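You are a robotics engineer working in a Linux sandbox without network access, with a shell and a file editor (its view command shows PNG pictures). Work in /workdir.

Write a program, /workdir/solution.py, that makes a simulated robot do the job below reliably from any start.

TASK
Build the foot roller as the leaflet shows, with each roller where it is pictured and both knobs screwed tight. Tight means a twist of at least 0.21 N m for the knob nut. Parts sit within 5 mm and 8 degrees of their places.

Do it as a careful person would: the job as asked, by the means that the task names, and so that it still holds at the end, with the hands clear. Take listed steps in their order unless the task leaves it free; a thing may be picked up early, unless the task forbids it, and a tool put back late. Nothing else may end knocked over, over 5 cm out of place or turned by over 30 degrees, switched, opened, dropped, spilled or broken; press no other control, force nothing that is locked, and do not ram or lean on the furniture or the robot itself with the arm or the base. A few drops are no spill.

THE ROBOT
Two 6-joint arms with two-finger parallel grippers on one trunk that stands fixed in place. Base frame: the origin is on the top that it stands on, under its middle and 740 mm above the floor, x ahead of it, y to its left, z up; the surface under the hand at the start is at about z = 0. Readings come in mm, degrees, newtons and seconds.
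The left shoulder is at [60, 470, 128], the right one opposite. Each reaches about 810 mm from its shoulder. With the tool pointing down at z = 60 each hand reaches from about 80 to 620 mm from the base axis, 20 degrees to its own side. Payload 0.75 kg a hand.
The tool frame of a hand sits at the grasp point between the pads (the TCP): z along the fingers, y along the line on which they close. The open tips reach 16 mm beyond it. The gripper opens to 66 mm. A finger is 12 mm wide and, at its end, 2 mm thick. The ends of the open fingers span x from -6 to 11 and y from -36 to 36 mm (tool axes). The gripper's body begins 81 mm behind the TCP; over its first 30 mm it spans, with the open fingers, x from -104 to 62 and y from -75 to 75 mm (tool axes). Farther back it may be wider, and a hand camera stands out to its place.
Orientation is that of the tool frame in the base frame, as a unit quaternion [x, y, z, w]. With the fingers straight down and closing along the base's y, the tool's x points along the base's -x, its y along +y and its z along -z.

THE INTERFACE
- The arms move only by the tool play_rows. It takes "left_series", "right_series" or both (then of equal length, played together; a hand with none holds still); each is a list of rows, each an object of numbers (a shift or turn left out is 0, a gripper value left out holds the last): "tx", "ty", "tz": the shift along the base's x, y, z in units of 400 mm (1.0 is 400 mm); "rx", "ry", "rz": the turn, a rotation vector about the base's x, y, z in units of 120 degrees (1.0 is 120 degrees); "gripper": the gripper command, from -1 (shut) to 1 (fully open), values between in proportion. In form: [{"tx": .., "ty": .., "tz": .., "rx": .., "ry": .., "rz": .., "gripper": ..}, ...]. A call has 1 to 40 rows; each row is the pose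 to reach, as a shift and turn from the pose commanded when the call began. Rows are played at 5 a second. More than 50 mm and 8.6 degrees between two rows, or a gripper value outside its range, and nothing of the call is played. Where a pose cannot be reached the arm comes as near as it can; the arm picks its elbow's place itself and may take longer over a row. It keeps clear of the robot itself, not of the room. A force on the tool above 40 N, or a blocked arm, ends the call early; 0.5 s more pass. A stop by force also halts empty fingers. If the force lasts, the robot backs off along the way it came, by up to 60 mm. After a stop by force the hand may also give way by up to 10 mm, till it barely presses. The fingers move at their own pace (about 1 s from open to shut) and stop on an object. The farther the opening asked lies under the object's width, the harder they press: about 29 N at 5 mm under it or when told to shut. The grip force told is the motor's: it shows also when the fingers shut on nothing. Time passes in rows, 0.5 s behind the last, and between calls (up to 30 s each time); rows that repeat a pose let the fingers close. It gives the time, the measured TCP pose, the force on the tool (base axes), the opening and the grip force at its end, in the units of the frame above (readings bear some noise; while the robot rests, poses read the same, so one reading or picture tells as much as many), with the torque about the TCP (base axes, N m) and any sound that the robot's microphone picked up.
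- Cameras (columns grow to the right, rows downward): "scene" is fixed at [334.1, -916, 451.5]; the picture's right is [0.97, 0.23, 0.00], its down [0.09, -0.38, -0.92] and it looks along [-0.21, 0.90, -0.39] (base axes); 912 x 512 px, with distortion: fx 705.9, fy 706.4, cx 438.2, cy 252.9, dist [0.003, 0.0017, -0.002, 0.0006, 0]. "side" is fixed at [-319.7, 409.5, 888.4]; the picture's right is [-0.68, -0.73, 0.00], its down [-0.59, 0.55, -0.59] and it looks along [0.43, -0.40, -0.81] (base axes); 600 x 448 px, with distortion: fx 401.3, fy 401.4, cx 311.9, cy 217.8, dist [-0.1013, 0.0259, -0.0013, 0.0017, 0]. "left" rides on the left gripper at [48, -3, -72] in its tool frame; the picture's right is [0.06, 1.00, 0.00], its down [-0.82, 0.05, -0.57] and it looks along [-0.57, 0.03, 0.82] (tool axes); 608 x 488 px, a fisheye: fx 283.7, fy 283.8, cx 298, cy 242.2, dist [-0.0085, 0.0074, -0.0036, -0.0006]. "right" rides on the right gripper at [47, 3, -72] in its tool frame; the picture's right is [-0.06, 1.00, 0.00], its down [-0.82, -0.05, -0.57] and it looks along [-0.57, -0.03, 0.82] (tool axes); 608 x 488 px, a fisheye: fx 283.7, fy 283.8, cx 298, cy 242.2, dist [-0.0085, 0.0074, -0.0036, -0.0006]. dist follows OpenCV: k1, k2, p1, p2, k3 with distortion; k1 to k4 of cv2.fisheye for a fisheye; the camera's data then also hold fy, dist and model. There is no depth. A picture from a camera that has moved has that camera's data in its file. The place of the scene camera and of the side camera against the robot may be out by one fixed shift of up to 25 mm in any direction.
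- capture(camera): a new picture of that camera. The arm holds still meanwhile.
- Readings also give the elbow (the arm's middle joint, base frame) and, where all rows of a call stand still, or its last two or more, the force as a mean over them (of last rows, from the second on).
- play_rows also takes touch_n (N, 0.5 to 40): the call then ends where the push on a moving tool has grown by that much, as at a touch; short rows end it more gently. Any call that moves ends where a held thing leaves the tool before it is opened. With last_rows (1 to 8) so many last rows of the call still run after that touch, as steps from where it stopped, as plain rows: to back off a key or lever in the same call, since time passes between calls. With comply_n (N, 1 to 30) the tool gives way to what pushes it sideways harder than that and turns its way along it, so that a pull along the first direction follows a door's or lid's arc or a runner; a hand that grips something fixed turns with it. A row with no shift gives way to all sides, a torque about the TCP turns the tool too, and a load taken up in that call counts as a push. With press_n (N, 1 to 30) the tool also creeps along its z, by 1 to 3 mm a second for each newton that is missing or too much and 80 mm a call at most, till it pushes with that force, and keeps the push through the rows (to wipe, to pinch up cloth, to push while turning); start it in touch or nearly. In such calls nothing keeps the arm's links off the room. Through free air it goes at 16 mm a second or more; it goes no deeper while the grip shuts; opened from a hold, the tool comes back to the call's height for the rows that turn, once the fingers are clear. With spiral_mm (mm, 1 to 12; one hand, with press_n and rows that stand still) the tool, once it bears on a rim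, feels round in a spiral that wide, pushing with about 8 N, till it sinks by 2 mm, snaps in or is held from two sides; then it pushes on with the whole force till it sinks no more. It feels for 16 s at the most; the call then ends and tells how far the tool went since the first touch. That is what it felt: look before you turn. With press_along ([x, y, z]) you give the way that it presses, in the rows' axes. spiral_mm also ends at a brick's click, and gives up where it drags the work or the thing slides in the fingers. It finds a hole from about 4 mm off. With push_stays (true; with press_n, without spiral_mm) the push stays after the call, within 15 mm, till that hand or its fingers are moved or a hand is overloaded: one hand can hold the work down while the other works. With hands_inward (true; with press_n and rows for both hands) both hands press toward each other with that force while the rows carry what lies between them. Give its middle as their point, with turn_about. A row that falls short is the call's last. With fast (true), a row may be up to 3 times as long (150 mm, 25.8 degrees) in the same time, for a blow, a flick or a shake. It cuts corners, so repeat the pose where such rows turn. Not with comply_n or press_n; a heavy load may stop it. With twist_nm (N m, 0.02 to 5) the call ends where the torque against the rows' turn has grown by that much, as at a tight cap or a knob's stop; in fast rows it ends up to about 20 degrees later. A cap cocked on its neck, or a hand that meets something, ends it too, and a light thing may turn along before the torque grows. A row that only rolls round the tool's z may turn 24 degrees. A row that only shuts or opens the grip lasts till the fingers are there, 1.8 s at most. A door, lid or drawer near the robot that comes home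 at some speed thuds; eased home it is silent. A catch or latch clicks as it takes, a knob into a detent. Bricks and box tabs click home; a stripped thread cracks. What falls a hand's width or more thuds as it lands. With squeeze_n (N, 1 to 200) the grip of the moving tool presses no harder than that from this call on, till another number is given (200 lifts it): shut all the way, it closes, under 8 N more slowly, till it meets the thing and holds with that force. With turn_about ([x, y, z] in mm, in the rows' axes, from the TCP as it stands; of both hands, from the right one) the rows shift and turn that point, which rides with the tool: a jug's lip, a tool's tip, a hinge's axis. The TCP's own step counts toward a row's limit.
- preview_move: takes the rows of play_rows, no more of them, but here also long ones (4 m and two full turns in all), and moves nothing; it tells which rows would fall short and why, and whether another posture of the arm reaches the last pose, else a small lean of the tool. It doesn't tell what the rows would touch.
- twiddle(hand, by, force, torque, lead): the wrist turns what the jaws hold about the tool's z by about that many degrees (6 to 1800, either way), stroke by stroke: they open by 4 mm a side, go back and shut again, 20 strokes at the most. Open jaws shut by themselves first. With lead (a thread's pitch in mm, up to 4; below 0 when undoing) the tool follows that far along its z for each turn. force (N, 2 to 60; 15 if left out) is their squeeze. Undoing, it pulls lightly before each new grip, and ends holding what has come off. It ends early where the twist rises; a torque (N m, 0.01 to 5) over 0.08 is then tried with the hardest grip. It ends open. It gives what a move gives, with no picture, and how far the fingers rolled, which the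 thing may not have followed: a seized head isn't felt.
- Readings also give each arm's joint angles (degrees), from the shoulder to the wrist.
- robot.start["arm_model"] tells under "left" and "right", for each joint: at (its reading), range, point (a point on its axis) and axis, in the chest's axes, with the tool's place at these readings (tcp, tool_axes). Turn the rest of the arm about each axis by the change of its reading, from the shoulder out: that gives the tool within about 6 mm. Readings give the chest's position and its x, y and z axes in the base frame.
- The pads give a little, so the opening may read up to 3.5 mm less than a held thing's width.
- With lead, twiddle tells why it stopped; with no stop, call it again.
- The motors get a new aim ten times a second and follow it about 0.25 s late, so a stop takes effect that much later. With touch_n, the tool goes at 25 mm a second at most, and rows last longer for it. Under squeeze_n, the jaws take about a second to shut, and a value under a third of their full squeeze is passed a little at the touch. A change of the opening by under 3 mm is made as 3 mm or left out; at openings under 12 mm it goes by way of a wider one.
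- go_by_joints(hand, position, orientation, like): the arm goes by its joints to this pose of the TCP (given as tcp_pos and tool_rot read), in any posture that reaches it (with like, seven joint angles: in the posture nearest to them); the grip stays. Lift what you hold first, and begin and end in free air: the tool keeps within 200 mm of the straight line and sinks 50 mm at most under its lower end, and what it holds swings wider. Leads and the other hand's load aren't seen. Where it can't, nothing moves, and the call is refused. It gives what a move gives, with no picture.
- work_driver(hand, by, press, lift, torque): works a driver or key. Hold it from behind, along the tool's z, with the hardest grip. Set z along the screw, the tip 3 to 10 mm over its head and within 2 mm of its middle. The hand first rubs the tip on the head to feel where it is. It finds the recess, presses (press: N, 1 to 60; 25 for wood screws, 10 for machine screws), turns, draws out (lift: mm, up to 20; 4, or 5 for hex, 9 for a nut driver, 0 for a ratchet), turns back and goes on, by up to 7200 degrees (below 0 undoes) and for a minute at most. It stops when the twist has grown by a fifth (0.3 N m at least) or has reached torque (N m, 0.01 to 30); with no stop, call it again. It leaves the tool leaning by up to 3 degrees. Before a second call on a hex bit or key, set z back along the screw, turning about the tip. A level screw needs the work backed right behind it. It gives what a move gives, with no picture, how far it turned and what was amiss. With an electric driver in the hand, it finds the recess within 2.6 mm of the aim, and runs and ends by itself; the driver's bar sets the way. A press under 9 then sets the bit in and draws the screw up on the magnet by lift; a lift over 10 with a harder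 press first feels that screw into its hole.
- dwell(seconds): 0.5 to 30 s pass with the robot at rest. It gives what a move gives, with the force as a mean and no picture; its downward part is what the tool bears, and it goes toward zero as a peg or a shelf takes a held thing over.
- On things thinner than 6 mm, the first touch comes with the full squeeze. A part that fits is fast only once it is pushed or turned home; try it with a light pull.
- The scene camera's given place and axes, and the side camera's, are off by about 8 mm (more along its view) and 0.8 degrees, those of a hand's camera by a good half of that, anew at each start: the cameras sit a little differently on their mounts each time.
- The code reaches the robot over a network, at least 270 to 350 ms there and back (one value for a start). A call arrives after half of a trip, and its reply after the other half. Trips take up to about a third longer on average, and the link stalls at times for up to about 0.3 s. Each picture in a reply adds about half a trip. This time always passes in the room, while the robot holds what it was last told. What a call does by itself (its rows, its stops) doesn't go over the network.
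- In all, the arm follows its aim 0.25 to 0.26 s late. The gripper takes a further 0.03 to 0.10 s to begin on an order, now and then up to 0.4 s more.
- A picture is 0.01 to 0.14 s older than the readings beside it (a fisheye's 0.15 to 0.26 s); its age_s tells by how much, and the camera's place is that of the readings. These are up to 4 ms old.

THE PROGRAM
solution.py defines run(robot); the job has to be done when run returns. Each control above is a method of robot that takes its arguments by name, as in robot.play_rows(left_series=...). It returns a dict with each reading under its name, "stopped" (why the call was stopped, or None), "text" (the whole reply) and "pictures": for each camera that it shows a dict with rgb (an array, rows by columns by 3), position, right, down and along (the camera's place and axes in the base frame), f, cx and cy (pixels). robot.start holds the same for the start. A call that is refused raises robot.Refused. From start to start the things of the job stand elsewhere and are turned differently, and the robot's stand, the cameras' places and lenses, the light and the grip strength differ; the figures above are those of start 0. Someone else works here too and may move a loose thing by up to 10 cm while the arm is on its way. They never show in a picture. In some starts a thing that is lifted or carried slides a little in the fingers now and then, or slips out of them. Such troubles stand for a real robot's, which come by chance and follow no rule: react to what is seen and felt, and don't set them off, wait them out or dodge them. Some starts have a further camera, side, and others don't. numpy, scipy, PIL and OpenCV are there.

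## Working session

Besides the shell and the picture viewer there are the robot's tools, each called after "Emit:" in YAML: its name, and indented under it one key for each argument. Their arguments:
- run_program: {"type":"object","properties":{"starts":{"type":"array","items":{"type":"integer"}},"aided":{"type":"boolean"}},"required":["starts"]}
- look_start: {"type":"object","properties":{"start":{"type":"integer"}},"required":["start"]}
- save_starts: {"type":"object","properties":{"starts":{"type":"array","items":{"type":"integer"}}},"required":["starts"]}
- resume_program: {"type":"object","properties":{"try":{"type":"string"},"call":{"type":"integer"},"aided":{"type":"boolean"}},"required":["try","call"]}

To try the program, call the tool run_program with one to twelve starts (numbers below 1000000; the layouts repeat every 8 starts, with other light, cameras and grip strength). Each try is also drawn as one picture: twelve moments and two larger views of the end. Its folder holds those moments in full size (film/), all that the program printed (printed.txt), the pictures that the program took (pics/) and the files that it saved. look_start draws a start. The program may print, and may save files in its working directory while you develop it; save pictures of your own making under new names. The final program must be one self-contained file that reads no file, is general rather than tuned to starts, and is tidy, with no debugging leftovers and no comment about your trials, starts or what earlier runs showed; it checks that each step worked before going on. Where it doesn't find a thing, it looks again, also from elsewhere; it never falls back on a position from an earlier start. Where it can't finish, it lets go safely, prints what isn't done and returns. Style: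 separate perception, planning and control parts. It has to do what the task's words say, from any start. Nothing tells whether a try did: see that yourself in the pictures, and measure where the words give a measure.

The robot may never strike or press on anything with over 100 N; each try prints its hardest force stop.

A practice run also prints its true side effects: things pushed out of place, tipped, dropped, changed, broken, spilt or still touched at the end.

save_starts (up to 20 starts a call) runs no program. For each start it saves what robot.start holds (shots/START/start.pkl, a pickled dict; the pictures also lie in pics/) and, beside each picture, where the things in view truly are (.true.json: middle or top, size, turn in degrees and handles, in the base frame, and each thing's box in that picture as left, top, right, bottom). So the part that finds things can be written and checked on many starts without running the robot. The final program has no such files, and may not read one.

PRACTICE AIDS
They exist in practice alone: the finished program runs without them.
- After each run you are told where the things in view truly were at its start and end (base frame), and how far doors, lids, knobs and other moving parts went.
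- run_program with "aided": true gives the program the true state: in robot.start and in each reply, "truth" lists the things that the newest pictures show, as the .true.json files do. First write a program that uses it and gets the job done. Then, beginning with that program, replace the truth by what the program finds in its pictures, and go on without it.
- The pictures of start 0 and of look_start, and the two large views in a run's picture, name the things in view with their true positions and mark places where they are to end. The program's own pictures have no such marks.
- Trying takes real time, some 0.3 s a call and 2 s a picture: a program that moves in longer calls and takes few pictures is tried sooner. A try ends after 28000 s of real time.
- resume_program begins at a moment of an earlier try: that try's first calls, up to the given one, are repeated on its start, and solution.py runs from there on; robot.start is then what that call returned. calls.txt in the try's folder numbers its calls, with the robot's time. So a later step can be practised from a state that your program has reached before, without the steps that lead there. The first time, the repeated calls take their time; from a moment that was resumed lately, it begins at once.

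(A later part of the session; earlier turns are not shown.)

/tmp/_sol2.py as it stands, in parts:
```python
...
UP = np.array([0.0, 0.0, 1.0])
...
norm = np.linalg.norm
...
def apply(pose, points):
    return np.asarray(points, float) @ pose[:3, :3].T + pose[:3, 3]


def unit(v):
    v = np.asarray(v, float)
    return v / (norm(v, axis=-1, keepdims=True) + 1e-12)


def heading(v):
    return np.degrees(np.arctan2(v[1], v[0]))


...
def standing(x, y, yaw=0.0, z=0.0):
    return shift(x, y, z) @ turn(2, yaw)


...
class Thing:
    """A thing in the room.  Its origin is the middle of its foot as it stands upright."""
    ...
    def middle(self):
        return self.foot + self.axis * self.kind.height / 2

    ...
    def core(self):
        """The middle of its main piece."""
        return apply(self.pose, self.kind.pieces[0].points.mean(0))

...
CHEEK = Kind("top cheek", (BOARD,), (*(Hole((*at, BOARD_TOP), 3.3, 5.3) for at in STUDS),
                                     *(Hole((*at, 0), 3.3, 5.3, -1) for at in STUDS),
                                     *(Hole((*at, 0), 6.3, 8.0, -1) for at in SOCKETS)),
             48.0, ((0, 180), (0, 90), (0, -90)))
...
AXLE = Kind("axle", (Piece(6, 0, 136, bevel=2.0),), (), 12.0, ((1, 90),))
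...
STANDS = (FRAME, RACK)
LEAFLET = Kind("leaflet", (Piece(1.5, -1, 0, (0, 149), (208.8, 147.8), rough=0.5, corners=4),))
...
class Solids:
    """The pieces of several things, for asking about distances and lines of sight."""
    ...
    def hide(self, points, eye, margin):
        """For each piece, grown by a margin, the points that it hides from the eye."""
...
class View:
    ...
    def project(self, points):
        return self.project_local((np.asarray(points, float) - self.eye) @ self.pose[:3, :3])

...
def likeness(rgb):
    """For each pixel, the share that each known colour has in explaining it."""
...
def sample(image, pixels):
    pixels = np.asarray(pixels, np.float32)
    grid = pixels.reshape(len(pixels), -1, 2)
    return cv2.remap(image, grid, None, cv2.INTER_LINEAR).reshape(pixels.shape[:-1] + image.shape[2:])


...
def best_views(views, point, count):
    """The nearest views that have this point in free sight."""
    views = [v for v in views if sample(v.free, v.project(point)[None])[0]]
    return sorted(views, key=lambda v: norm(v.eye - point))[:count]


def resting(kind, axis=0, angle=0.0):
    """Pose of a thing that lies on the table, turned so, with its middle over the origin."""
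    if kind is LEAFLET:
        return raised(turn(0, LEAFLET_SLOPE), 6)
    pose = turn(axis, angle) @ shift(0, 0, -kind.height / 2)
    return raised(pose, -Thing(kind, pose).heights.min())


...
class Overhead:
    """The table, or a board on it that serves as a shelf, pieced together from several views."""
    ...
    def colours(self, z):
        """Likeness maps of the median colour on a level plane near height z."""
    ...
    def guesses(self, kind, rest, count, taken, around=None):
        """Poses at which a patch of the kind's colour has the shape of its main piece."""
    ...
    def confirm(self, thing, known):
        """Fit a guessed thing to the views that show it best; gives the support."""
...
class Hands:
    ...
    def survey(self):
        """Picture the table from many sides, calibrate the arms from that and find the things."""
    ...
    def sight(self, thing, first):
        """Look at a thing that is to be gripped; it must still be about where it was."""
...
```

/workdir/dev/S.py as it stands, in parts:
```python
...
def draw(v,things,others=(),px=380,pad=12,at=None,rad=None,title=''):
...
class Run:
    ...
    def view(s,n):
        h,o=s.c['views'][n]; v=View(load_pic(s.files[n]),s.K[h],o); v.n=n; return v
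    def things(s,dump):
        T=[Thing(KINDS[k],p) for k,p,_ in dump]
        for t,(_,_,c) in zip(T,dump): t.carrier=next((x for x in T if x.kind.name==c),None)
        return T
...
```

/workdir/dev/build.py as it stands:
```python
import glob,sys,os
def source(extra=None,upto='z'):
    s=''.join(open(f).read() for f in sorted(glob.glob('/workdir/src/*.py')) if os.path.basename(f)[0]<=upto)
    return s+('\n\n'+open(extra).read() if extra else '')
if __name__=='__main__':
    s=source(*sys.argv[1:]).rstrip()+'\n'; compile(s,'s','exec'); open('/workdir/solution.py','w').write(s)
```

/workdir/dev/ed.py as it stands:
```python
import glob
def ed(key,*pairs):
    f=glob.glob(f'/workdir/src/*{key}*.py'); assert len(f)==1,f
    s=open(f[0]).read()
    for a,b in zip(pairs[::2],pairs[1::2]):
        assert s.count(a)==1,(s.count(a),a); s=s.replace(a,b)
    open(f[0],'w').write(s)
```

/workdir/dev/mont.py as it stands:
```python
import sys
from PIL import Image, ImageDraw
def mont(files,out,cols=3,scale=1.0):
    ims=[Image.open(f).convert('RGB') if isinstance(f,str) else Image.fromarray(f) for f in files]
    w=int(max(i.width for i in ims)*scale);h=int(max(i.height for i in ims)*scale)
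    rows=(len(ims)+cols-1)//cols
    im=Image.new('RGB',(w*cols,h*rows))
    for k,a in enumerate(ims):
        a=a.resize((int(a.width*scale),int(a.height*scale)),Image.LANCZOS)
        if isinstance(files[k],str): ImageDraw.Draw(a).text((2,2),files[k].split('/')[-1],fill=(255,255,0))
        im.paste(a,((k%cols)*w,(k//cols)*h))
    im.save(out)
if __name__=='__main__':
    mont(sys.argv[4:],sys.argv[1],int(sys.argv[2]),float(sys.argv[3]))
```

View /tmp/a.png

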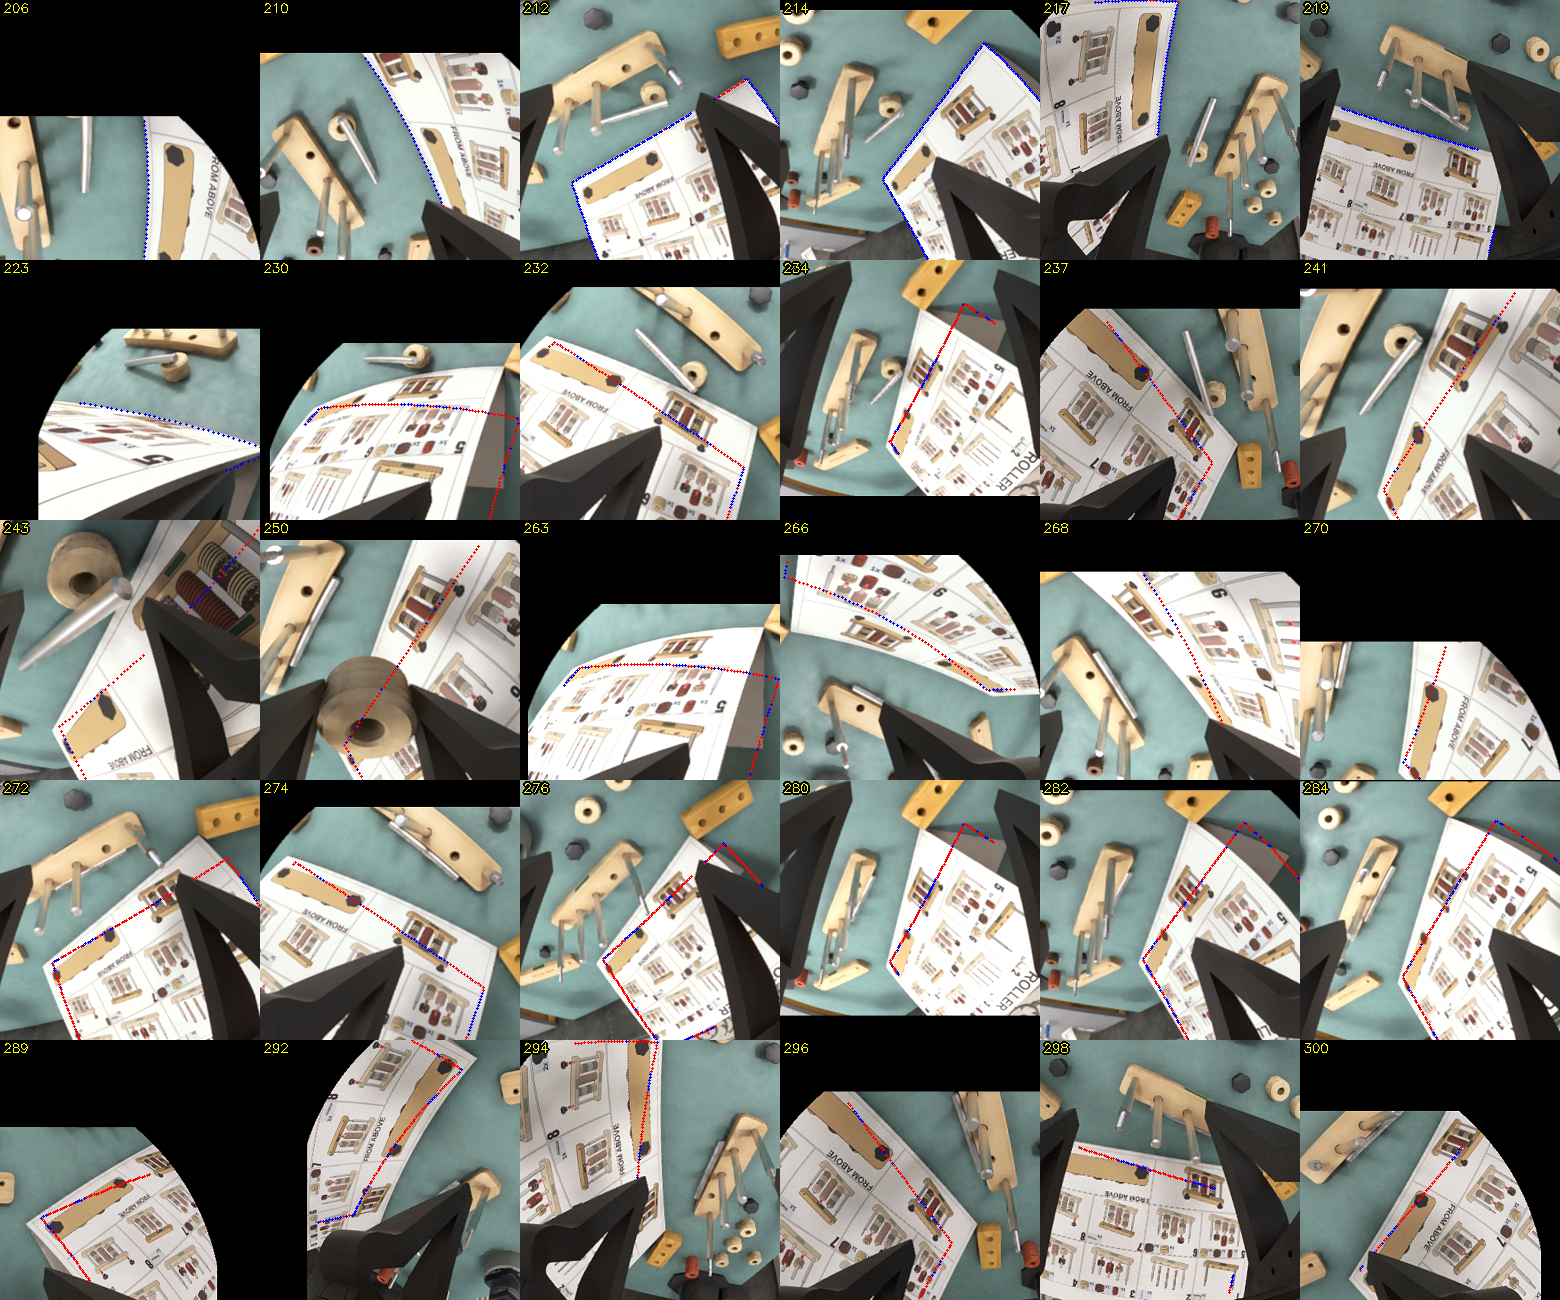

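```bash
cd /workdir/dev; cat > evalrod.py <<'EOF'
from S import *
def flank(t,views,known,d=14):
    side=unit(np.cross(t.axis,UP)); out=[]
    pts=t.foot+np.linspace(8,128,16)[:,None]*t.axis
    for s in (0,-d,d):
        P=pts+s*side; sh=[]
        for v in views:
            px=v.project(P); seen=(sample(v.free,px)>0)&~Solids(known).hide(P,v.eye,1.0).any(0)
            c=likeness(sample(v.rgb,px)); sh.extend((c['steel']+c['grey'])[seen])
        out.append(np.mean(sh) if len(sh)>7 else np.nan)
    return np.array(out)
def trial(R,lo,hi,truth):
    V=[R.view(n) for n in sorted(R.c['views']) if lo<=n<=hi]
    st=R.c['states'][lo]['things']; known=[t for t in R.things(st) if not(t.kind is AXLE and not t.carrier)]
    O=Overhead(V); print(R.d[-12:],lo,hi,len(V),truth)
    for pose in O.guesses(AXLE,resting(AXLE,1,90),8,known):
        t=Thing(AXLE,pose); g=t.middle.copy(); s=O.confirm(t,known); bv=best_views(V,t.core,7)
        real=truth is not None and norm(t.middle[:2]-truth)<45
        if s>0.3 or real: print('   ','REAL' if real else '    ',np.round(g),np.round(t.middle),round(heading(t.axis)),round(s,2),len(bv),flank(t,bv,known))
if __name__=='__main__':
    R=Run('039_start313')
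    for a in ((121,133,(268,42)),(121,148,(268,42)),(176,188,(268,42)),(214,226,(325,80)),(253,300,(78,-255))): trial(R,*a)
    R=Run('040_start313')
    for a in ((207,219,(268,42)),(225,237,(268,42)),(258,310,(221,31)),(334,347,(221,31)),(360,410,(221,31))): trial(R,*a)
EOF
python3 evalrod.py
```

```text
039_start313 121 133 5 (268, 42)
    REAL [274.  40.   6.] [277.  43.   2.] 85 0.45 5 [0.68 0.1  0.15]
039_start313 121 148 12 (268, 42)
    REAL [274.  40.   6.] [277.  48.   4.] 85 0.47 7 [0.57 0.23 0.05]
         [412. 280.   6.] [414. 277.   6.] 9 0.58 6 [0.78 0.19  nan]
         [-74. 154.   6.] [-81. 154.   2.] 90 0.53 6 [0.82 0.82 0.22]
039_start313 176 188 5 (268, 42)
         [373. 289.   6.] [369. 290.   5.] 26 0.47 2 [0.21 0.01 0.43]
039_start313 214 226 5 (325, 80)
         [310.  22.   6.] [311.  29.   2.] 72 0.47 4 [0.81 0.01 0.06]
    REAL [325.  73.   6.] [327.  78.   3.] 71 0.47 4 [0.71 0.04 0.09]
039_start313 253 300 21 (78, -255)
    REAL [  73. -254.    6.] [  80. -251.    7.] 121 0.6 7 [0.74 0.18 0.04]
040_start313 207 219 5 (268, 42)
         [376. 289.   6.] [378. 294.   5.] 26 0.56 2 [0.14 0.01 0.39]
040_start313 225 237 5 (268, 42)
         [ 364. -107.    6.] [ 362. -107.    7.] 108 0.56 3 [0.59 0.01 0.05]
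    REAL [274.  40.   6.] [276.  44.   3.] 86 0.44 4 [0.81 0.06 0.18]
    REAL [271.  13.   6.] [274.  13.   3.] 88 0.4 4 [0.66 0.06 0.03]
         [274. 163.   6.] [274. 161.   6.] 108 0.55 4 [0.74 0.13 0.4 ]
         [289. 112.   6.] [288. 117.   6.] 108 0.54 4 [0.74 0.12 0.3 ]
040_start313 258 310 24 (221, 31)
         [277. 157.   6.] [274. 161.   6.] 108 0.55 7 [0.67 0.03 0.47]
         [ 364. -107.    6.] [ 362. -109.    8.] 108 0.53 7 [0.81 0.01 0.5 ]
         [286. 127.   6.] [284. 129.   6.] 108 0.54 7 [0.69 0.02 0.39]
         [352. -68.   6.] [349. -68.   8.] 108 0.51 7 [0.79 0.01 0.37]
         [316.  40.   6.] [317.  31.   7.] 108 0.51 7 [0.75 0.02 0.6 ]
         [-233.  481.    6.] [-233.  484.    6.] 147 0.53 2 [0.87 0.92 0.9 ]
         [ -80. -341.    6.] [ -79. -342.    5.] 90 0.5 5 [0.84 0.83 0.07]
         [307. 229.   6.] [309. 230.   9.] 0 0.3 7 [0.78 0.42 0.7 ]
040_start313 334 347 5 (221, 31)
         [301. 160.   6.] [301. 157.   5.] 104 0.55 5 [0.76 0.01 0.52]
         [307. 133.   6.] [308. 131.   4.] 104 0.56 5 [0.73 0.02 0.39]
         [361. 262.   6.] [359. 265.   7.] 33 0.42 4 [0.46 0.13  nan]
040_start313 360 410 23 (221, 31)
         [ 391. -110.    6.] [ 388. -110.    6.] 98 0.55 7 [0.88 0.01 0.68]
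         [-257.  460.    6.] [-255.  457.    6.] 0 0.4 5 [0.92 0.92 0.89]
```

```bash
cd /workdir/dev; cat > t313e.py <<'EOF'
from S import *
ims=[]
for run,lo,hi in (('039_start313',121,148),('039_start313',214,226),('040_start313',258,310),('040_start313',334,347),('040_start313',360,410)):
    R=Run(run); V=[R.view(n) for n in sorted(R.c['views']) if lo<=n<=hi]
    O=Overhead(V); c=O.colours(10)
    sl=(slice(120,240),slice(150,290))
    im=np.dstack([c['wood'][sl],c['steel'][sl]+c['grey'][sl]*0,c['grey'][sl]+c['steel'][sl]]); ims.append(cv2.resize((im*255).astype(np.uint8),None,fx=3,fy=3,interpolation=cv2.INTER_NEAREST))
R=Run('040_start313'); V=[R.view(n) for n in sorted(R.c['views']) if 258<=n<=310]
known=[t for t in R.things(R.c['states'][258]['things']) if not(t.kind is AXLE and not t.carrier)]
t=Thing(AXLE,standing(221,31,93)@resting(AXLE,1,90)); O=Overhead(V); print(O.confirm(t,known),t.middle,heading(t.axis))
from evalrod import flank
print(flank(t,best_views(V,t.core,7),known))
ims+=[cv2.resize(draw(v,[t],known,at=t.middle,rad=80),(420,360)) for v in best_views(V,t.core,7)]
mont(ims,'/tmp/a.png',4)
EOF
python3 t313e.py
```

```text
0.7008980342082693 [220.78  34.58   5.27] 93.17216354299939
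[0.87  nan 0.03]
```

View /tmp/a.png

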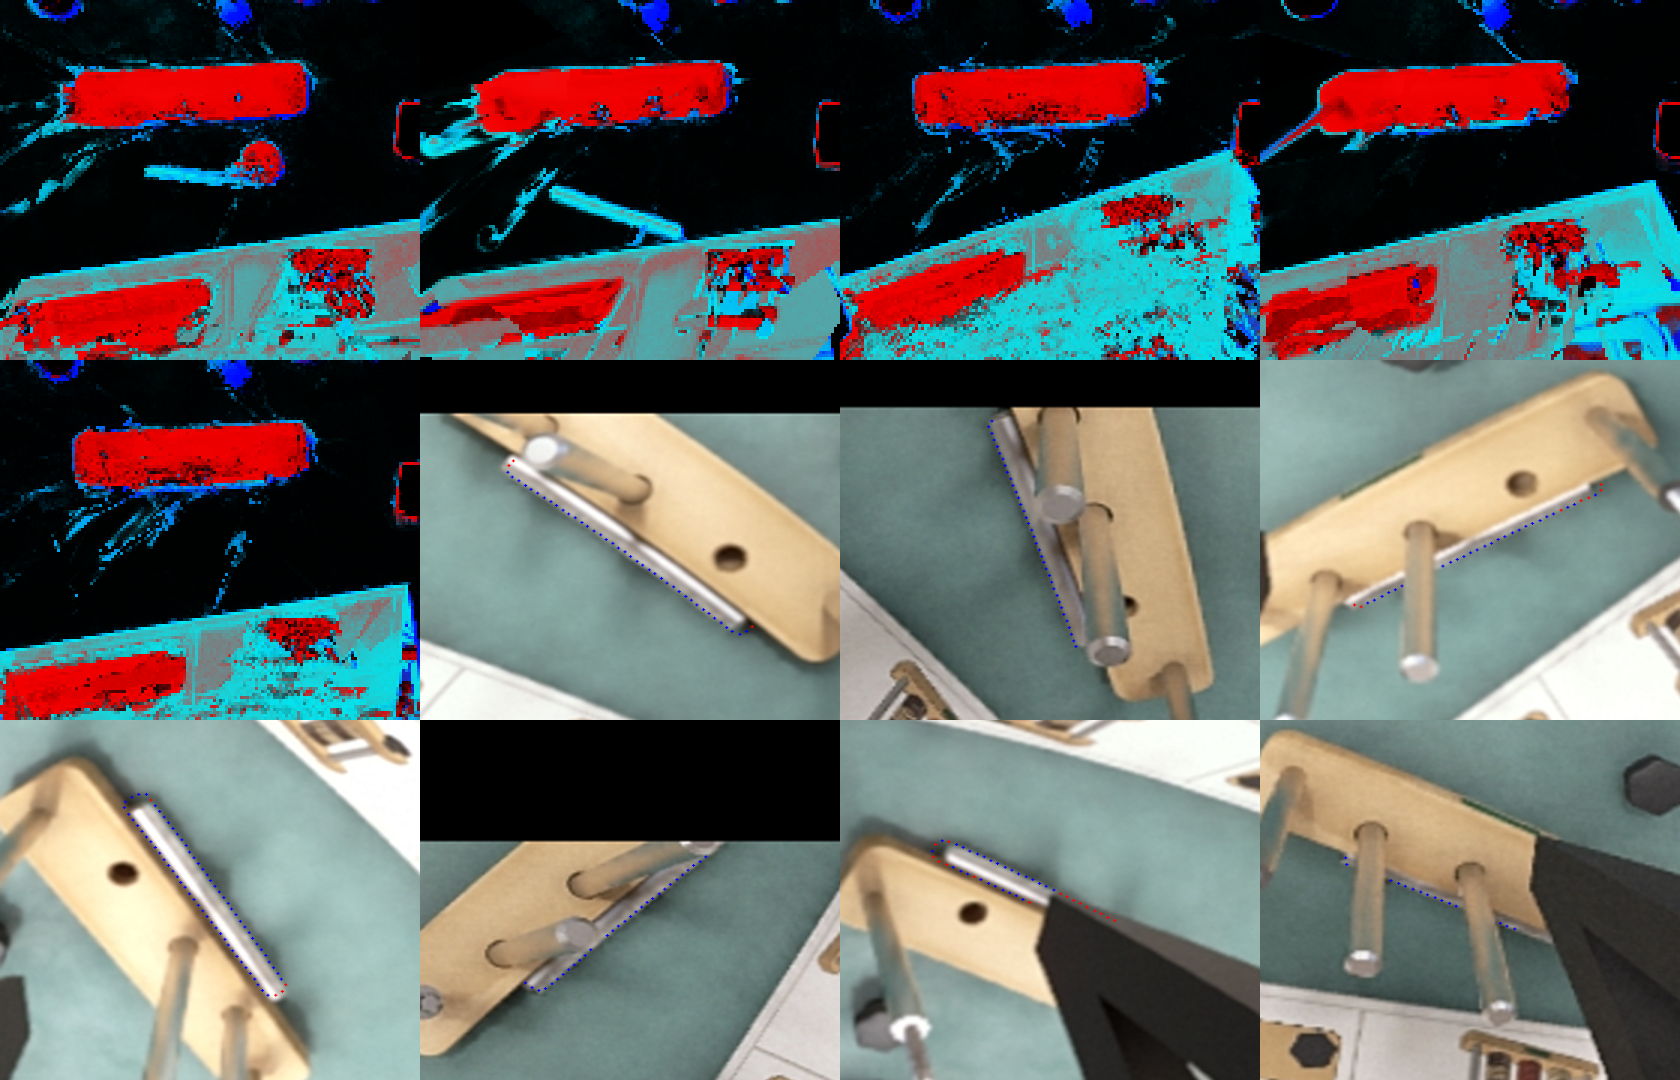

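```bash
cd /workdir/dev; cat > e6.py <<'EOF'
from ed import ed
ed('f_find','''def colour_share(thing, views, others):
    """How much of a thing's main piece has its colour in the pictures; nan if it is out of sight."""
    piece = thing.kind.pieces[0]
    middle = piece.points.mean(0)
    points = apply(thing.pose, middle + (piece.points - middle) * 0.7)
    others = [other for other in others if other is not thing]
    shares = []
    for view in views:
        pixels = view.project(points)
        seen = sample(view.free, pixels) > 0
        if others:
            seen &= ~Solids(others).hide(points, view.eye, -1.0).any(0)
        colours = likeness(sample(view.rgb, pixels))
        shares.extend((1 - colours["table"] if piece.colour == "steel" else colours[piece.colour])[seen])
    return np.mean(shares) if len(shares) > len(points) / 4 else np.nan
''','''def seen_colours(points, views, others):
    """The likeness of what the views show at these points, wherever none of the others hides them."""
    samples = []
    for view in views:
        pixels = view.project(points)
        seen = sample(view.free, pixels) > 0
        if others:
            seen &= ~Solids(others).hide(points, view.eye, -1.0).any(0)
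        samples.extend(sample(view.rgb, pixels)[seen])
    return likeness(np.reshape(samples, (-1, 3)))


def colour_share(thing, views, others):
    """How much of a thing's main piece has its colour in the pictures; nan if it is out of sight."""
    piece = thing.kind.pieces[0]
    middle = piece.points.mean(0)
    points = apply(thing.pose, middle + (piece.points - middle) * 0.7)
    colours = seen_colours(points, views, [other for other in others if other is not thing])
    shares = 1 - colours["table"] if piece.colour == "steel" else colours[piece.colour]
    return shares.mean() if len(shares) > len(points) / 4 else np.nan


def rod_lead(axle, views, others):
    """How clearly a fallen axle shows as steel with table on both sides, as the edge of a sheet does not."""
    line = axle.foot + np.linspace(8, AXLE.height - 8, 16)[:, None] * axle.axis
    others = [other for other in others if other.kind is not LEAFLET]
    middle, *flanks = (seen_colours(line + way * np.cross(axle.axis, UP), views, others) for way in (0, -14, 14))
    steel, *clutter = (shares.sum() / max(len(shares), 2 * len(line)) for shares in
                       (middle["steel"] + middle["grey"], *(1 - flank["table"] for flank in flanks)))
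    return steel - max(clutter)
''','''    def find(self, kinds, known, fallen=False):
        """Things of these kinds that are not known yet, the best borne out first."""
        found = []
        for kind, wanted in kinds.items():
            for tumble in ((0, 0),) * (kind is not AXLE) + kind.tumbles * fallen:
                for pose in self.guesses(kind, resting(kind, *tumble), wanted + 3, known):
                    thing = Thing(kind, pose)
                    found.append((self.confirm(thing, known), thing))
''','''    def rod_guesses(self, count, known):
        """The likeliest poses of a fallen axle: out on the table, or rolled up against a board."""
        rest = resting(AXLE, *AXLE.tumbles[0])
        poses = self.guesses(AXLE, rest, 4 * count, known)
        for board in [thing for thing in known if thing.kind in (*STANDS, CHEEK) and not thing.carrier]:
            aside = board.kind.pieces[0].core[1] + board.kind.pieces[0].radius + AXLE.width / 2
            poses += [standing(*apply(board.pose, (along, side * aside, 0))[:2], heading(board.pose[:3, 0])) @ rest
                      for along in range(-105, 106, 15) for side in (-1, 1)]
        axles = [Thing(AXLE, pose) for pose in poses]
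        axles.sort(key=lambda axle: -rod_lead(axle, best_views(self.views, axle.core, 7), known))
        return [axle.pose for axle in axles[:count]]

    def find(self, kinds, known, fallen=False):
        """Things of these kinds that are not known yet, the best borne out first."""
        found = []
        for kind, wanted in kinds.items():
            for tumble in ((0, 0),) * (kind is not AXLE) + kind.tumbles * fallen:
                for pose in (self.rod_guesses(wanted + 3, known) if kind is AXLE
                             else self.guesses(kind, resting(kind, *tumble), wanted + 3, known)):
                    thing = Thing(kind, pose)
                    found.append((self.confirm(thing, known), thing))
''','''            return 0.0
        return result.support + (0.1''','''            return 0.0
        if thing.kind is AXLE:
            lead = rod_lead(thing, views, known)
            return result.support + 0.15 * lead if lead > 0.25 else 0.0
        return result.support + (0.1''')
EOF
python3 e6.py; cat > evalrod2.py <<'EOF'
from recon import *
def trial(name,V,known,truth):
    O=Overhead(V); t0=time.time(); out=[]
    for pose in O.rod_guesses(4,known):
        t=Thing(AXLE,pose); l0=rod_lead(t,best_views(V,t.core,7),known); s=O.confirm(t,known); l=rod_lead(t,best_views(V,t.core,7),known)
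        real=truth is not None and norm(t.middle[:2]-truth)<40
        if real or l>0.05: out.append(f"{'REAL' if real else 'false'} {np.round(t.middle[:2])} {heading(t.axis):.0f} l{l0:.2f}>{l:.2f} s{s:.2f}")
    print(name,len(V),f'{time.time()-t0:.1f}s',' | '.join(out),flush=True)
def run(R,lo,hi,truth):
    V=[R.view(n) for n in sorted(R.c['views']) if lo<=n<=hi]
    known=[t for t in R.things(R.c['states'][lo]['things']) if not(t.kind is AXLE and not t.carrier)]
    trial(f'{R.d[-12:]} {lo}-{hi}',V,known,truth)
if sys.argv[1]=='real':
    R=Run('039_start313')
    for a in ((121,133,(268,42)),(121,148,(268,42)),(176,188,(268,42)),(214,226,(306,28)),(253,300,(78,-255))): run(R,*a)
    R=Run('040_start313')
    for a in ((207,219,(268,42)),(225,237,(268,42)),(258,310,(221,31)),(334,347,(221,31)),(360,410,(221,31))): run(R,*a)
else:
    for d in sorted(glob.glob('/workdir/runs/039_*')):
        R=Run(d); K,V,c=survey(d); n=min(n for n,s in c['states'].items() if len(s['things'])>10); known=R.things(c['states'][n]['things'])
        trial(d[-12:],V,known,None); trial(d[-12:],V[3:8],known,None); trial(d[-12:],V[14:19],known,None)
EOF
(python3 evalrod2.py real > /tmp/d0.txt 2>&1 & python3 evalrod2.py none > /tmp/d1.txt 2>&1; wait); cat /tmp/d0.txt /tmp/d1.txt
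```

```text
039_start313 121-133 5 1.1s REAL [277.  43.] 85 l0.56>0.47 s0.53
039_start313 121-148 12 1.8s REAL [277.  48.] 85 l0.56>0.26 s0.52 | false [214.  69.] -87 l0.44>0.27 s0.74 | false [213.  82.] -87 l0.40>0.12 s0.00 | false [215.  53.] -87 l0.37>0.28 s0.76
039_start313 176-188 5 1.1s false [214.  70.] -87 l0.37>0.60 s0.70 | false [213.  79.] -87 l0.33>0.54 s0.63 | false [215.  51.] -87 l0.30>0.63 s0.70 | false [213.  95.] -86 l0.28>0.42 s0.00
039_start313 214-226 5 0.9s REAL [311.  29.] 72 l0.70>0.71 s0.58
039_start313 253-300 21 2.0s REAL [  80. -251.] 121 l0.76>0.56 s0.69 | false [215.  58.] -87 l0.21>0.34 s0.00
040_start313 207-219 5 1.1s false [213.  84.] -87 l0.34>0.30 s0.60 | false [214.  63.] -87 l0.33>0.41 s0.70 | false [215.  50.] -86 l0.32>0.39 s0.68 | false [213.  90.] -87 l0.29>0.15 s0.00
040_start313 225-237 5 0.8s REAL [276.  44.] 86 l0.63>0.55 s0.52 | REAL [274.  13.] 88 l0.63>0.59 s0.49
040_start313 258-310 24 2.1s REAL [219.  68.] -87 l0.69>0.65 s0.65 | REAL [221.  35.] -87 l0.67>0.66 s0.78 | REAL [220.  48.] -87 l0.66>0.67 s0.73 | REAL [221.  18.] -87 l0.65>0.64 s0.78
040_start313 334-347 5 1.1s REAL [221.  35.] -87 l0.69>0.71 s0.77 | REAL [221.  29.] -87 l0.66>0.68 s0.82 | REAL [220.  55.] -87 l0.66>0.64 s0.69 | REAL [222.  13.] -87 l0.62>0.65 s0.79
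040_start313 360-410 23 2.0s REAL [209.  61.] -87 l0.69>-0.84 s0.00 | REAL [221.  35.] -87 l0.68>0.72 s0.75 | REAL [220.  48.] -87 l0.66>0.73 s0.71 | REAL [221.  22.] -87 l0.65>0.71 s0.76
039_start304 24 2.1s false [ 253. -282.] -93 l0.41>0.13 s0.00 | false [ 252. -295.] -93 l0.40>0.06 s0.00 | false [ 254. -266.] -93 l0.38>0.10 s0.00
039_start304 5 0.9s 
039_start304 5 0.9s 
039_start305 24 1.9s 
039_start305 5 1.1s false [218.   4.] -87 l0.45>0.21 s0.00 | false [219. -13.] -87 l0.43>0.21 s0.00 | false [217.  17.] -87 l0.42>0.20 s0.00 | false [220. -26.] -87 l0.41>0.23 s0.00
039_start305 5 0.8s 
039_start306 24 2.0s 
039_start306 5 0.9s 
039_start306 5 0.9s 
039_start308 24 2.0s 
039_start308 5 0.8s 
039_start308 5 0.9s 
039_start309 24 2.0s false [149. -24.] 100 l0.57>0.07 s0.00 | false [140.  25.] 100 l0.56>0.18 s0.00
039_start309 5 0.9s false [141.  23.] 100 l0.59>0.17 s0.00 | false [144.   6.] 102 l0.57>0.08 s0.00 | false [139.  29.] 100 l0.52>0.08 s0.00 | false [135.  49.] 100 l0.50>0.08 s0.00
039_start309 5 0.9s 
039_start310 24 2.0s 
039_start310 5 0.9s 
039_start310 5 1.0s 
039_start311 24 2.0s 
039_start311 5 0.9s false [469. 190.] 19 l0.29>0.29 s0.00 | false [ 227. -247.] -94 l0.28>0.06 s0.00 | false [ 226. -263.] -93 l0.28>0.09 s0.00
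039_start311 5 1.0s 
039_start312 24 2.0s false [ 251. -318.] -93 l0.62>0.13 s0.00 | false [ 252. -296.] -92 l0.60>0.26 s0.72 | false [ 251. -309.] -92 l0.57>0.22 s0.00
039_start312 5 0.9s 
039_start312 5 1.0s 
039_start313 24 2.1s false [215.  53.] -87 l0.36>0.25 s0.75 | false [214.  66.] -87 l0.36>0.27 s0.74 | false [213.  82.] -87 l0.33>0.18 s0.00 | false [217.  24.] -87 l0.33>0.25 s0.00
039_start313 5 1.1s false [216.  36.] -87 l0.43>0.26 s0.83 | false [217.  23.] -87 l0.42>0.28 s0.00 | false [218.   2.] -87 l0.42>0.24 s0.00 | false [219. -12.] -87 l0.41>0.23 s0.00
039_start313 5 0.9s false [218.   2.] -86 l0.20>0.21 s0.00
039_start314 24 2.0s false [ 30. 213.] 101 l0.56>0.22 s0.00 | false [ 39. 169.] 102 l0.55>0.34 s0.72
039_start314 5 1.0s 
039_start314 5 0.9s 
039_start317 24 2.1s false [150. -25.] 100 l0.43>0.21 s0.83 | false [143.  10.] 101 l0.36>0.38 s0.75 | false [148. -14.] 101 l0.34>0.19 s0.00 | false [153. -43.] 100 l0.32>0.23 s0.00
039_start317 5 0.8s false [-122.  -26.] 85 l0.31>0.31 s0.00
039_start317 5 1.0s false [143.   9.] 100 l0.44>0.15 s0.00 | false [149. -24.] 100 l0.42>0.06 s0.00
9_start41203 24 2.0s 
9_start41203 5 0.9s false [132.   4.] -110 l0.25>0.11 s0.00
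9_start41203 5 1.0s false [150.  63.] -110 l0.16>0.12 s0.00
```

```bash
cd /workdir; ls; ls dev | head -100; wc -l src/*; diff -rq src src_037; diff -rq src src_039
```

```text
dev
pics
runs
shots
solution.py
src
src_016
src_017
src_018
src_020
src_021
src_025
src_029
src_032
src_037
src_039
start0
S.py
build.py
cast.py
cast2.py
colours.py
e1.py
e2.py
e3.py
e4.py
e5.py
e6.py
ed.py
ed_try.py
ends.py
err0.pkl
err4.pkl
evalall.py
evalcheek.py
evaldrag.py
evalfind.py
evalflip.py
evalframe.py
evalheld.py
evalleaf.py
evallean.py
evallean2.py
evallean3.py
evalmoved.py
evalnut.py
evalplan.py
evalrelay.py
evalrod.py
evalrod2.py
evalseat.py
evalswing.py
evalswing2.py
exp_guard.py
exp_head.py
fit0.py
fit1.py
fr0.py
fr1.py
fr2.py
guard.py
kin0.py
lean_stats.py
lib0.py
mont.py
plot.py
recon.py
resume.py
scenes
sfm0.py
solution_021.py
solution_029.py
solution_033.py
solution_037.py
sum.sh
t136.py
t136b.py
t136c.py
t136d.py
t143.py
t166.py
t166b.py
t188.py
t188b.py
t313.py
t313b.py
t313c.py
t313d.py
t313e.py
t41203.py
t41203b.py
t41203c.py
t41203d.py
t41203e.py
t41203f.py
t5186.py
t5186b.py
t5186c.py
t5186d.py
t_cal.py
t_intr.py
t_rim.py
tview.py
unused.py
wrap.py
wrap2.py
wrap3.py
x_cheek.py
x_drop.py
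x_first.py
x_lean.py
x_nut1.py
x_nut2.py
x_rel.py
   207 src/a_geometry.py
   176 src/b_parts.py
   100 src/c_camera.py
   129 src/d_calib.py
   226 src/e_fit.py
   165 src/f_find.py
   191 src/g_scene.py
   145 src/h_plan.py
   373 src/i_choose.py
   202 src/m_arm.py
   609 src/p_job.py
  2523 total
Files src/b_parts.py and src_037/b_parts.py differ
Files src/f_find.py and src_037/f_find.py differ
Files src/g_scene.py and src_037/g_scene.py differ
Files src/i_choose.py and src_037/i_choose.py differ
Files src/p_job.py and src_037/p_job.py differ
Files src/b_parts.py and src_039/b_parts.py differ
Files src/f_find.py and src_039/f_find.py differ
Files src/g_scene.py and src_039/g_scene.py differ
Files src/p_job.py and src_039/p_job.py differ
```

```bash
cd /workdir; diff -u src_039/f_find.py src/f_find.py; cat dev/evalrod2.py
```

```text
--- src_039/f_find.py	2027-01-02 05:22:00.382299223 +0000
+++ src/f_find.py	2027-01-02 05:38:57.767846783 +0000
@@ -20,21 +20,36 @@
     return raised(pose, -Thing(kind, pose).heights.min())
 
 
-def colour_share(thing, views, others):
-    """How much of a thing's main piece has its colour in the pictures; nan if it is out of sight."""
-    piece = thing.kind.pieces[0]
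-    middle = piece.points.mean(0)
-    points = apply(thing.pose, middle + (piece.points - middle) * 0.7)
-    others = [other for other in others if other is not thing]
-    shares = []
+def seen_colours(points, views, others):
+    """The likeness of what the views show at these points, wherever none of the others hides them."""
+    samples = []
     for view in views:
         pixels = view.project(points)
         seen = sample(view.free, pixels) > 0
         if others:
             seen &= ~Solids(others).hide(points, view.eye, -1.0).any(0)
-        colours = likeness(sample(view.rgb, pixels))
-        shares.extend((1 - colours["table"] if piece.colour == "steel" else colours[piece.colour])[seen])
-    return np.mean(shares) if len(shares) > len(points) / 4 else np.nan
+        samples.extend(sample(view.rgb, pixels)[seen])
+    return likeness(np.reshape(samples, (-1, 3)))
+
+
+def colour_share(thing, views, others):
+    """How much of a thing's main piece has its colour in the pictures; nan if it is out of sight."""
+    piece = thing.kind.pieces[0]
+    middle = piece.points.mean(0)
+    points = apply(thing.pose, middle + (piece.points - middle) * 0.7)
+    colours = seen_colours(points, views, [other for other in others if other is not thing])
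+    shares = 1 - colours["table"] if piece.colour == "steel" else colours[piece.colour]
+    return shares.mean() if len(shares) > len(points) / 4 else np.nan
+
+
+def rod_lead(axle, views, others):
+    """How clearly a fallen axle shows as steel with table on both sides, as the edge of a sheet does not."""
+    line = axle.foot + np.linspace(8, AXLE.height - 8, 16)[:, None] * axle.axis
+    others = [other for other in others if other.kind is not LEAFLET]
+    middle, *flanks = (seen_colours(line + way * np.cross(axle.axis, UP), views, others) for way in (0, -14, 14))
+    steel, *clutter = (shares.sum() / max(len(shares), 2 * len(line)) for shares in
+                       (middle["steel"] + middle["grey"], *(1 - flank["table"] for flank in flanks)))
+    return steel - max(clutter)
 
 
 def label_lead(board, views):
@@ -106,12 +121,25 @@
         flips = (0,) if is_round or kind in (*ROUND, RACK) else range(0, 360, 45 if kind is NUT else 180)
         return [pose @ turn(2, flip) @ rest for pose in poses for flip in flips]
 
+    def rod_guesses(self, count, known):
+        """The likeliest poses of a fallen axle: out on the table, or rolled up against a board."""
+        rest = resting(AXLE, *AXLE.tumbles[0])
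+        poses = self.guesses(AXLE, rest, 4 * count, known)
+        for board in [thing for thing in known if thing.kind in (*STANDS, CHEEK) and not thing.carrier]:
+            aside = board.kind.pieces[0].core[1] + board.kind.pieces[0].radius + AXLE.width / 2
+            poses += [standing(*apply(board.pose, (along, side * aside, 0))[:2], heading(board.pose[:3, 0])) @ rest
+                      for along in range(-105, 106, 15) for side in (-1, 1)]
+        axles = [Thing(AXLE, pose) for pose in poses]
+        axles.sort(key=lambda axle: -rod_lead(axle, best_views(self.views, axle.core, 7), known))
+        return [axle.pose for axle in axles[:count]]
+
     def find(self, kinds, known, fallen=False):
         """Things of these kinds that are not known yet, the best borne out first."""
         found = []
         for kind, wanted in kinds.items():
             for tumble in ((0, 0),) * (kind is not AXLE) + kind.tumbles * fallen:
-                for pose in self.guesses(kind, resting(kind, *tumble), wanted + 3, known):
+                for pose in (self.rod_guesses(wanted + 3, known) if kind is AXLE
+                             else self.guesses(kind, resting(kind, *tumble), wanted + 3, known)):
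                     thing = Thing(kind, pose)
                     found.append((self.confirm(thing, known), thing))
         chosen = []
@@ -129,6 +157,9 @@
             thing.pose = result.pose
         if result.count < 30 or not colour_share(thing, views, known) > 0.35:
             return 0.0
+        if thing.kind is AXLE:
+            lead = rod_lead(thing, views, known)
+            return result.support + 0.15 * lead if lead > 0.25 else 0.0
         return result.support + (0.1 * label_lead(thing, self.views) if thing.kind in (FRAME, CHEEK) else 0)
 
 
from recon import *
def trial(name,V,known,truth):
    O=Overhead(V); t0=time.time(); out=[]
    for pose in O.rod_guesses(4,known):
        t=Thing(AXLE,pose); l0=rod_lead(t,best_views(V,t.core,7),known); s=O.confirm(t,known); l=rod_lead(t,best_views(V,t.core,7),known)
        real=truth is not None and norm(t.middle[:2]-truth)<40
        if real or l>0.05: out.append(f"{'REAL' if real else 'false'} {np.round(t.middle[:2])} {heading(t.axis):.0f} l{l0:.2f}>{l:.2f} s{s:.2f}")
    print(name,len(V),f'{time.time()-t0:.1f}s',' | '.join(out),flush=True)
def run(R,lo,hi,truth):
    V=[R.view(n) for n in sorted(R.c['views']) if lo<=n<=hi]
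    known=[t for t in R.things(R.c['states'][lo]['things']) if not(t.kind is AXLE and not t.carrier)]
    trial(f'{R.d[-12:]} {lo}-{hi}',V,known,truth)
if sys.argv[1]=='real':
    R=Run('039_start313')
    for a in ((121,133,(268,42)),(121,148,(268,42)),(176,188,(268,42)),(214,226,(306,28)),(253,300,(78,-255))): run(R,*a)
    R=Run('040_start313')
    for a in ((207,219,(268,42)),(225,237,(268,42)),(258,310,(221,31)),(334,347,(221,31)),(360,410,(221,31))): run(R,*a)
else:
    for d in sorted(glob.glob('/workdir/runs/039_*')):
        R=Run(d); K,V,c=survey(d); n=min(n for n,s in c['states'].items() if len(s['things'])>10); known=R.things(c['states'][n]['things'])
        trial(d[-12:],V,known,None); trial(d[-12:],V[3:8],known,None); trial(d[-12:],V[14:19],known,None)
```

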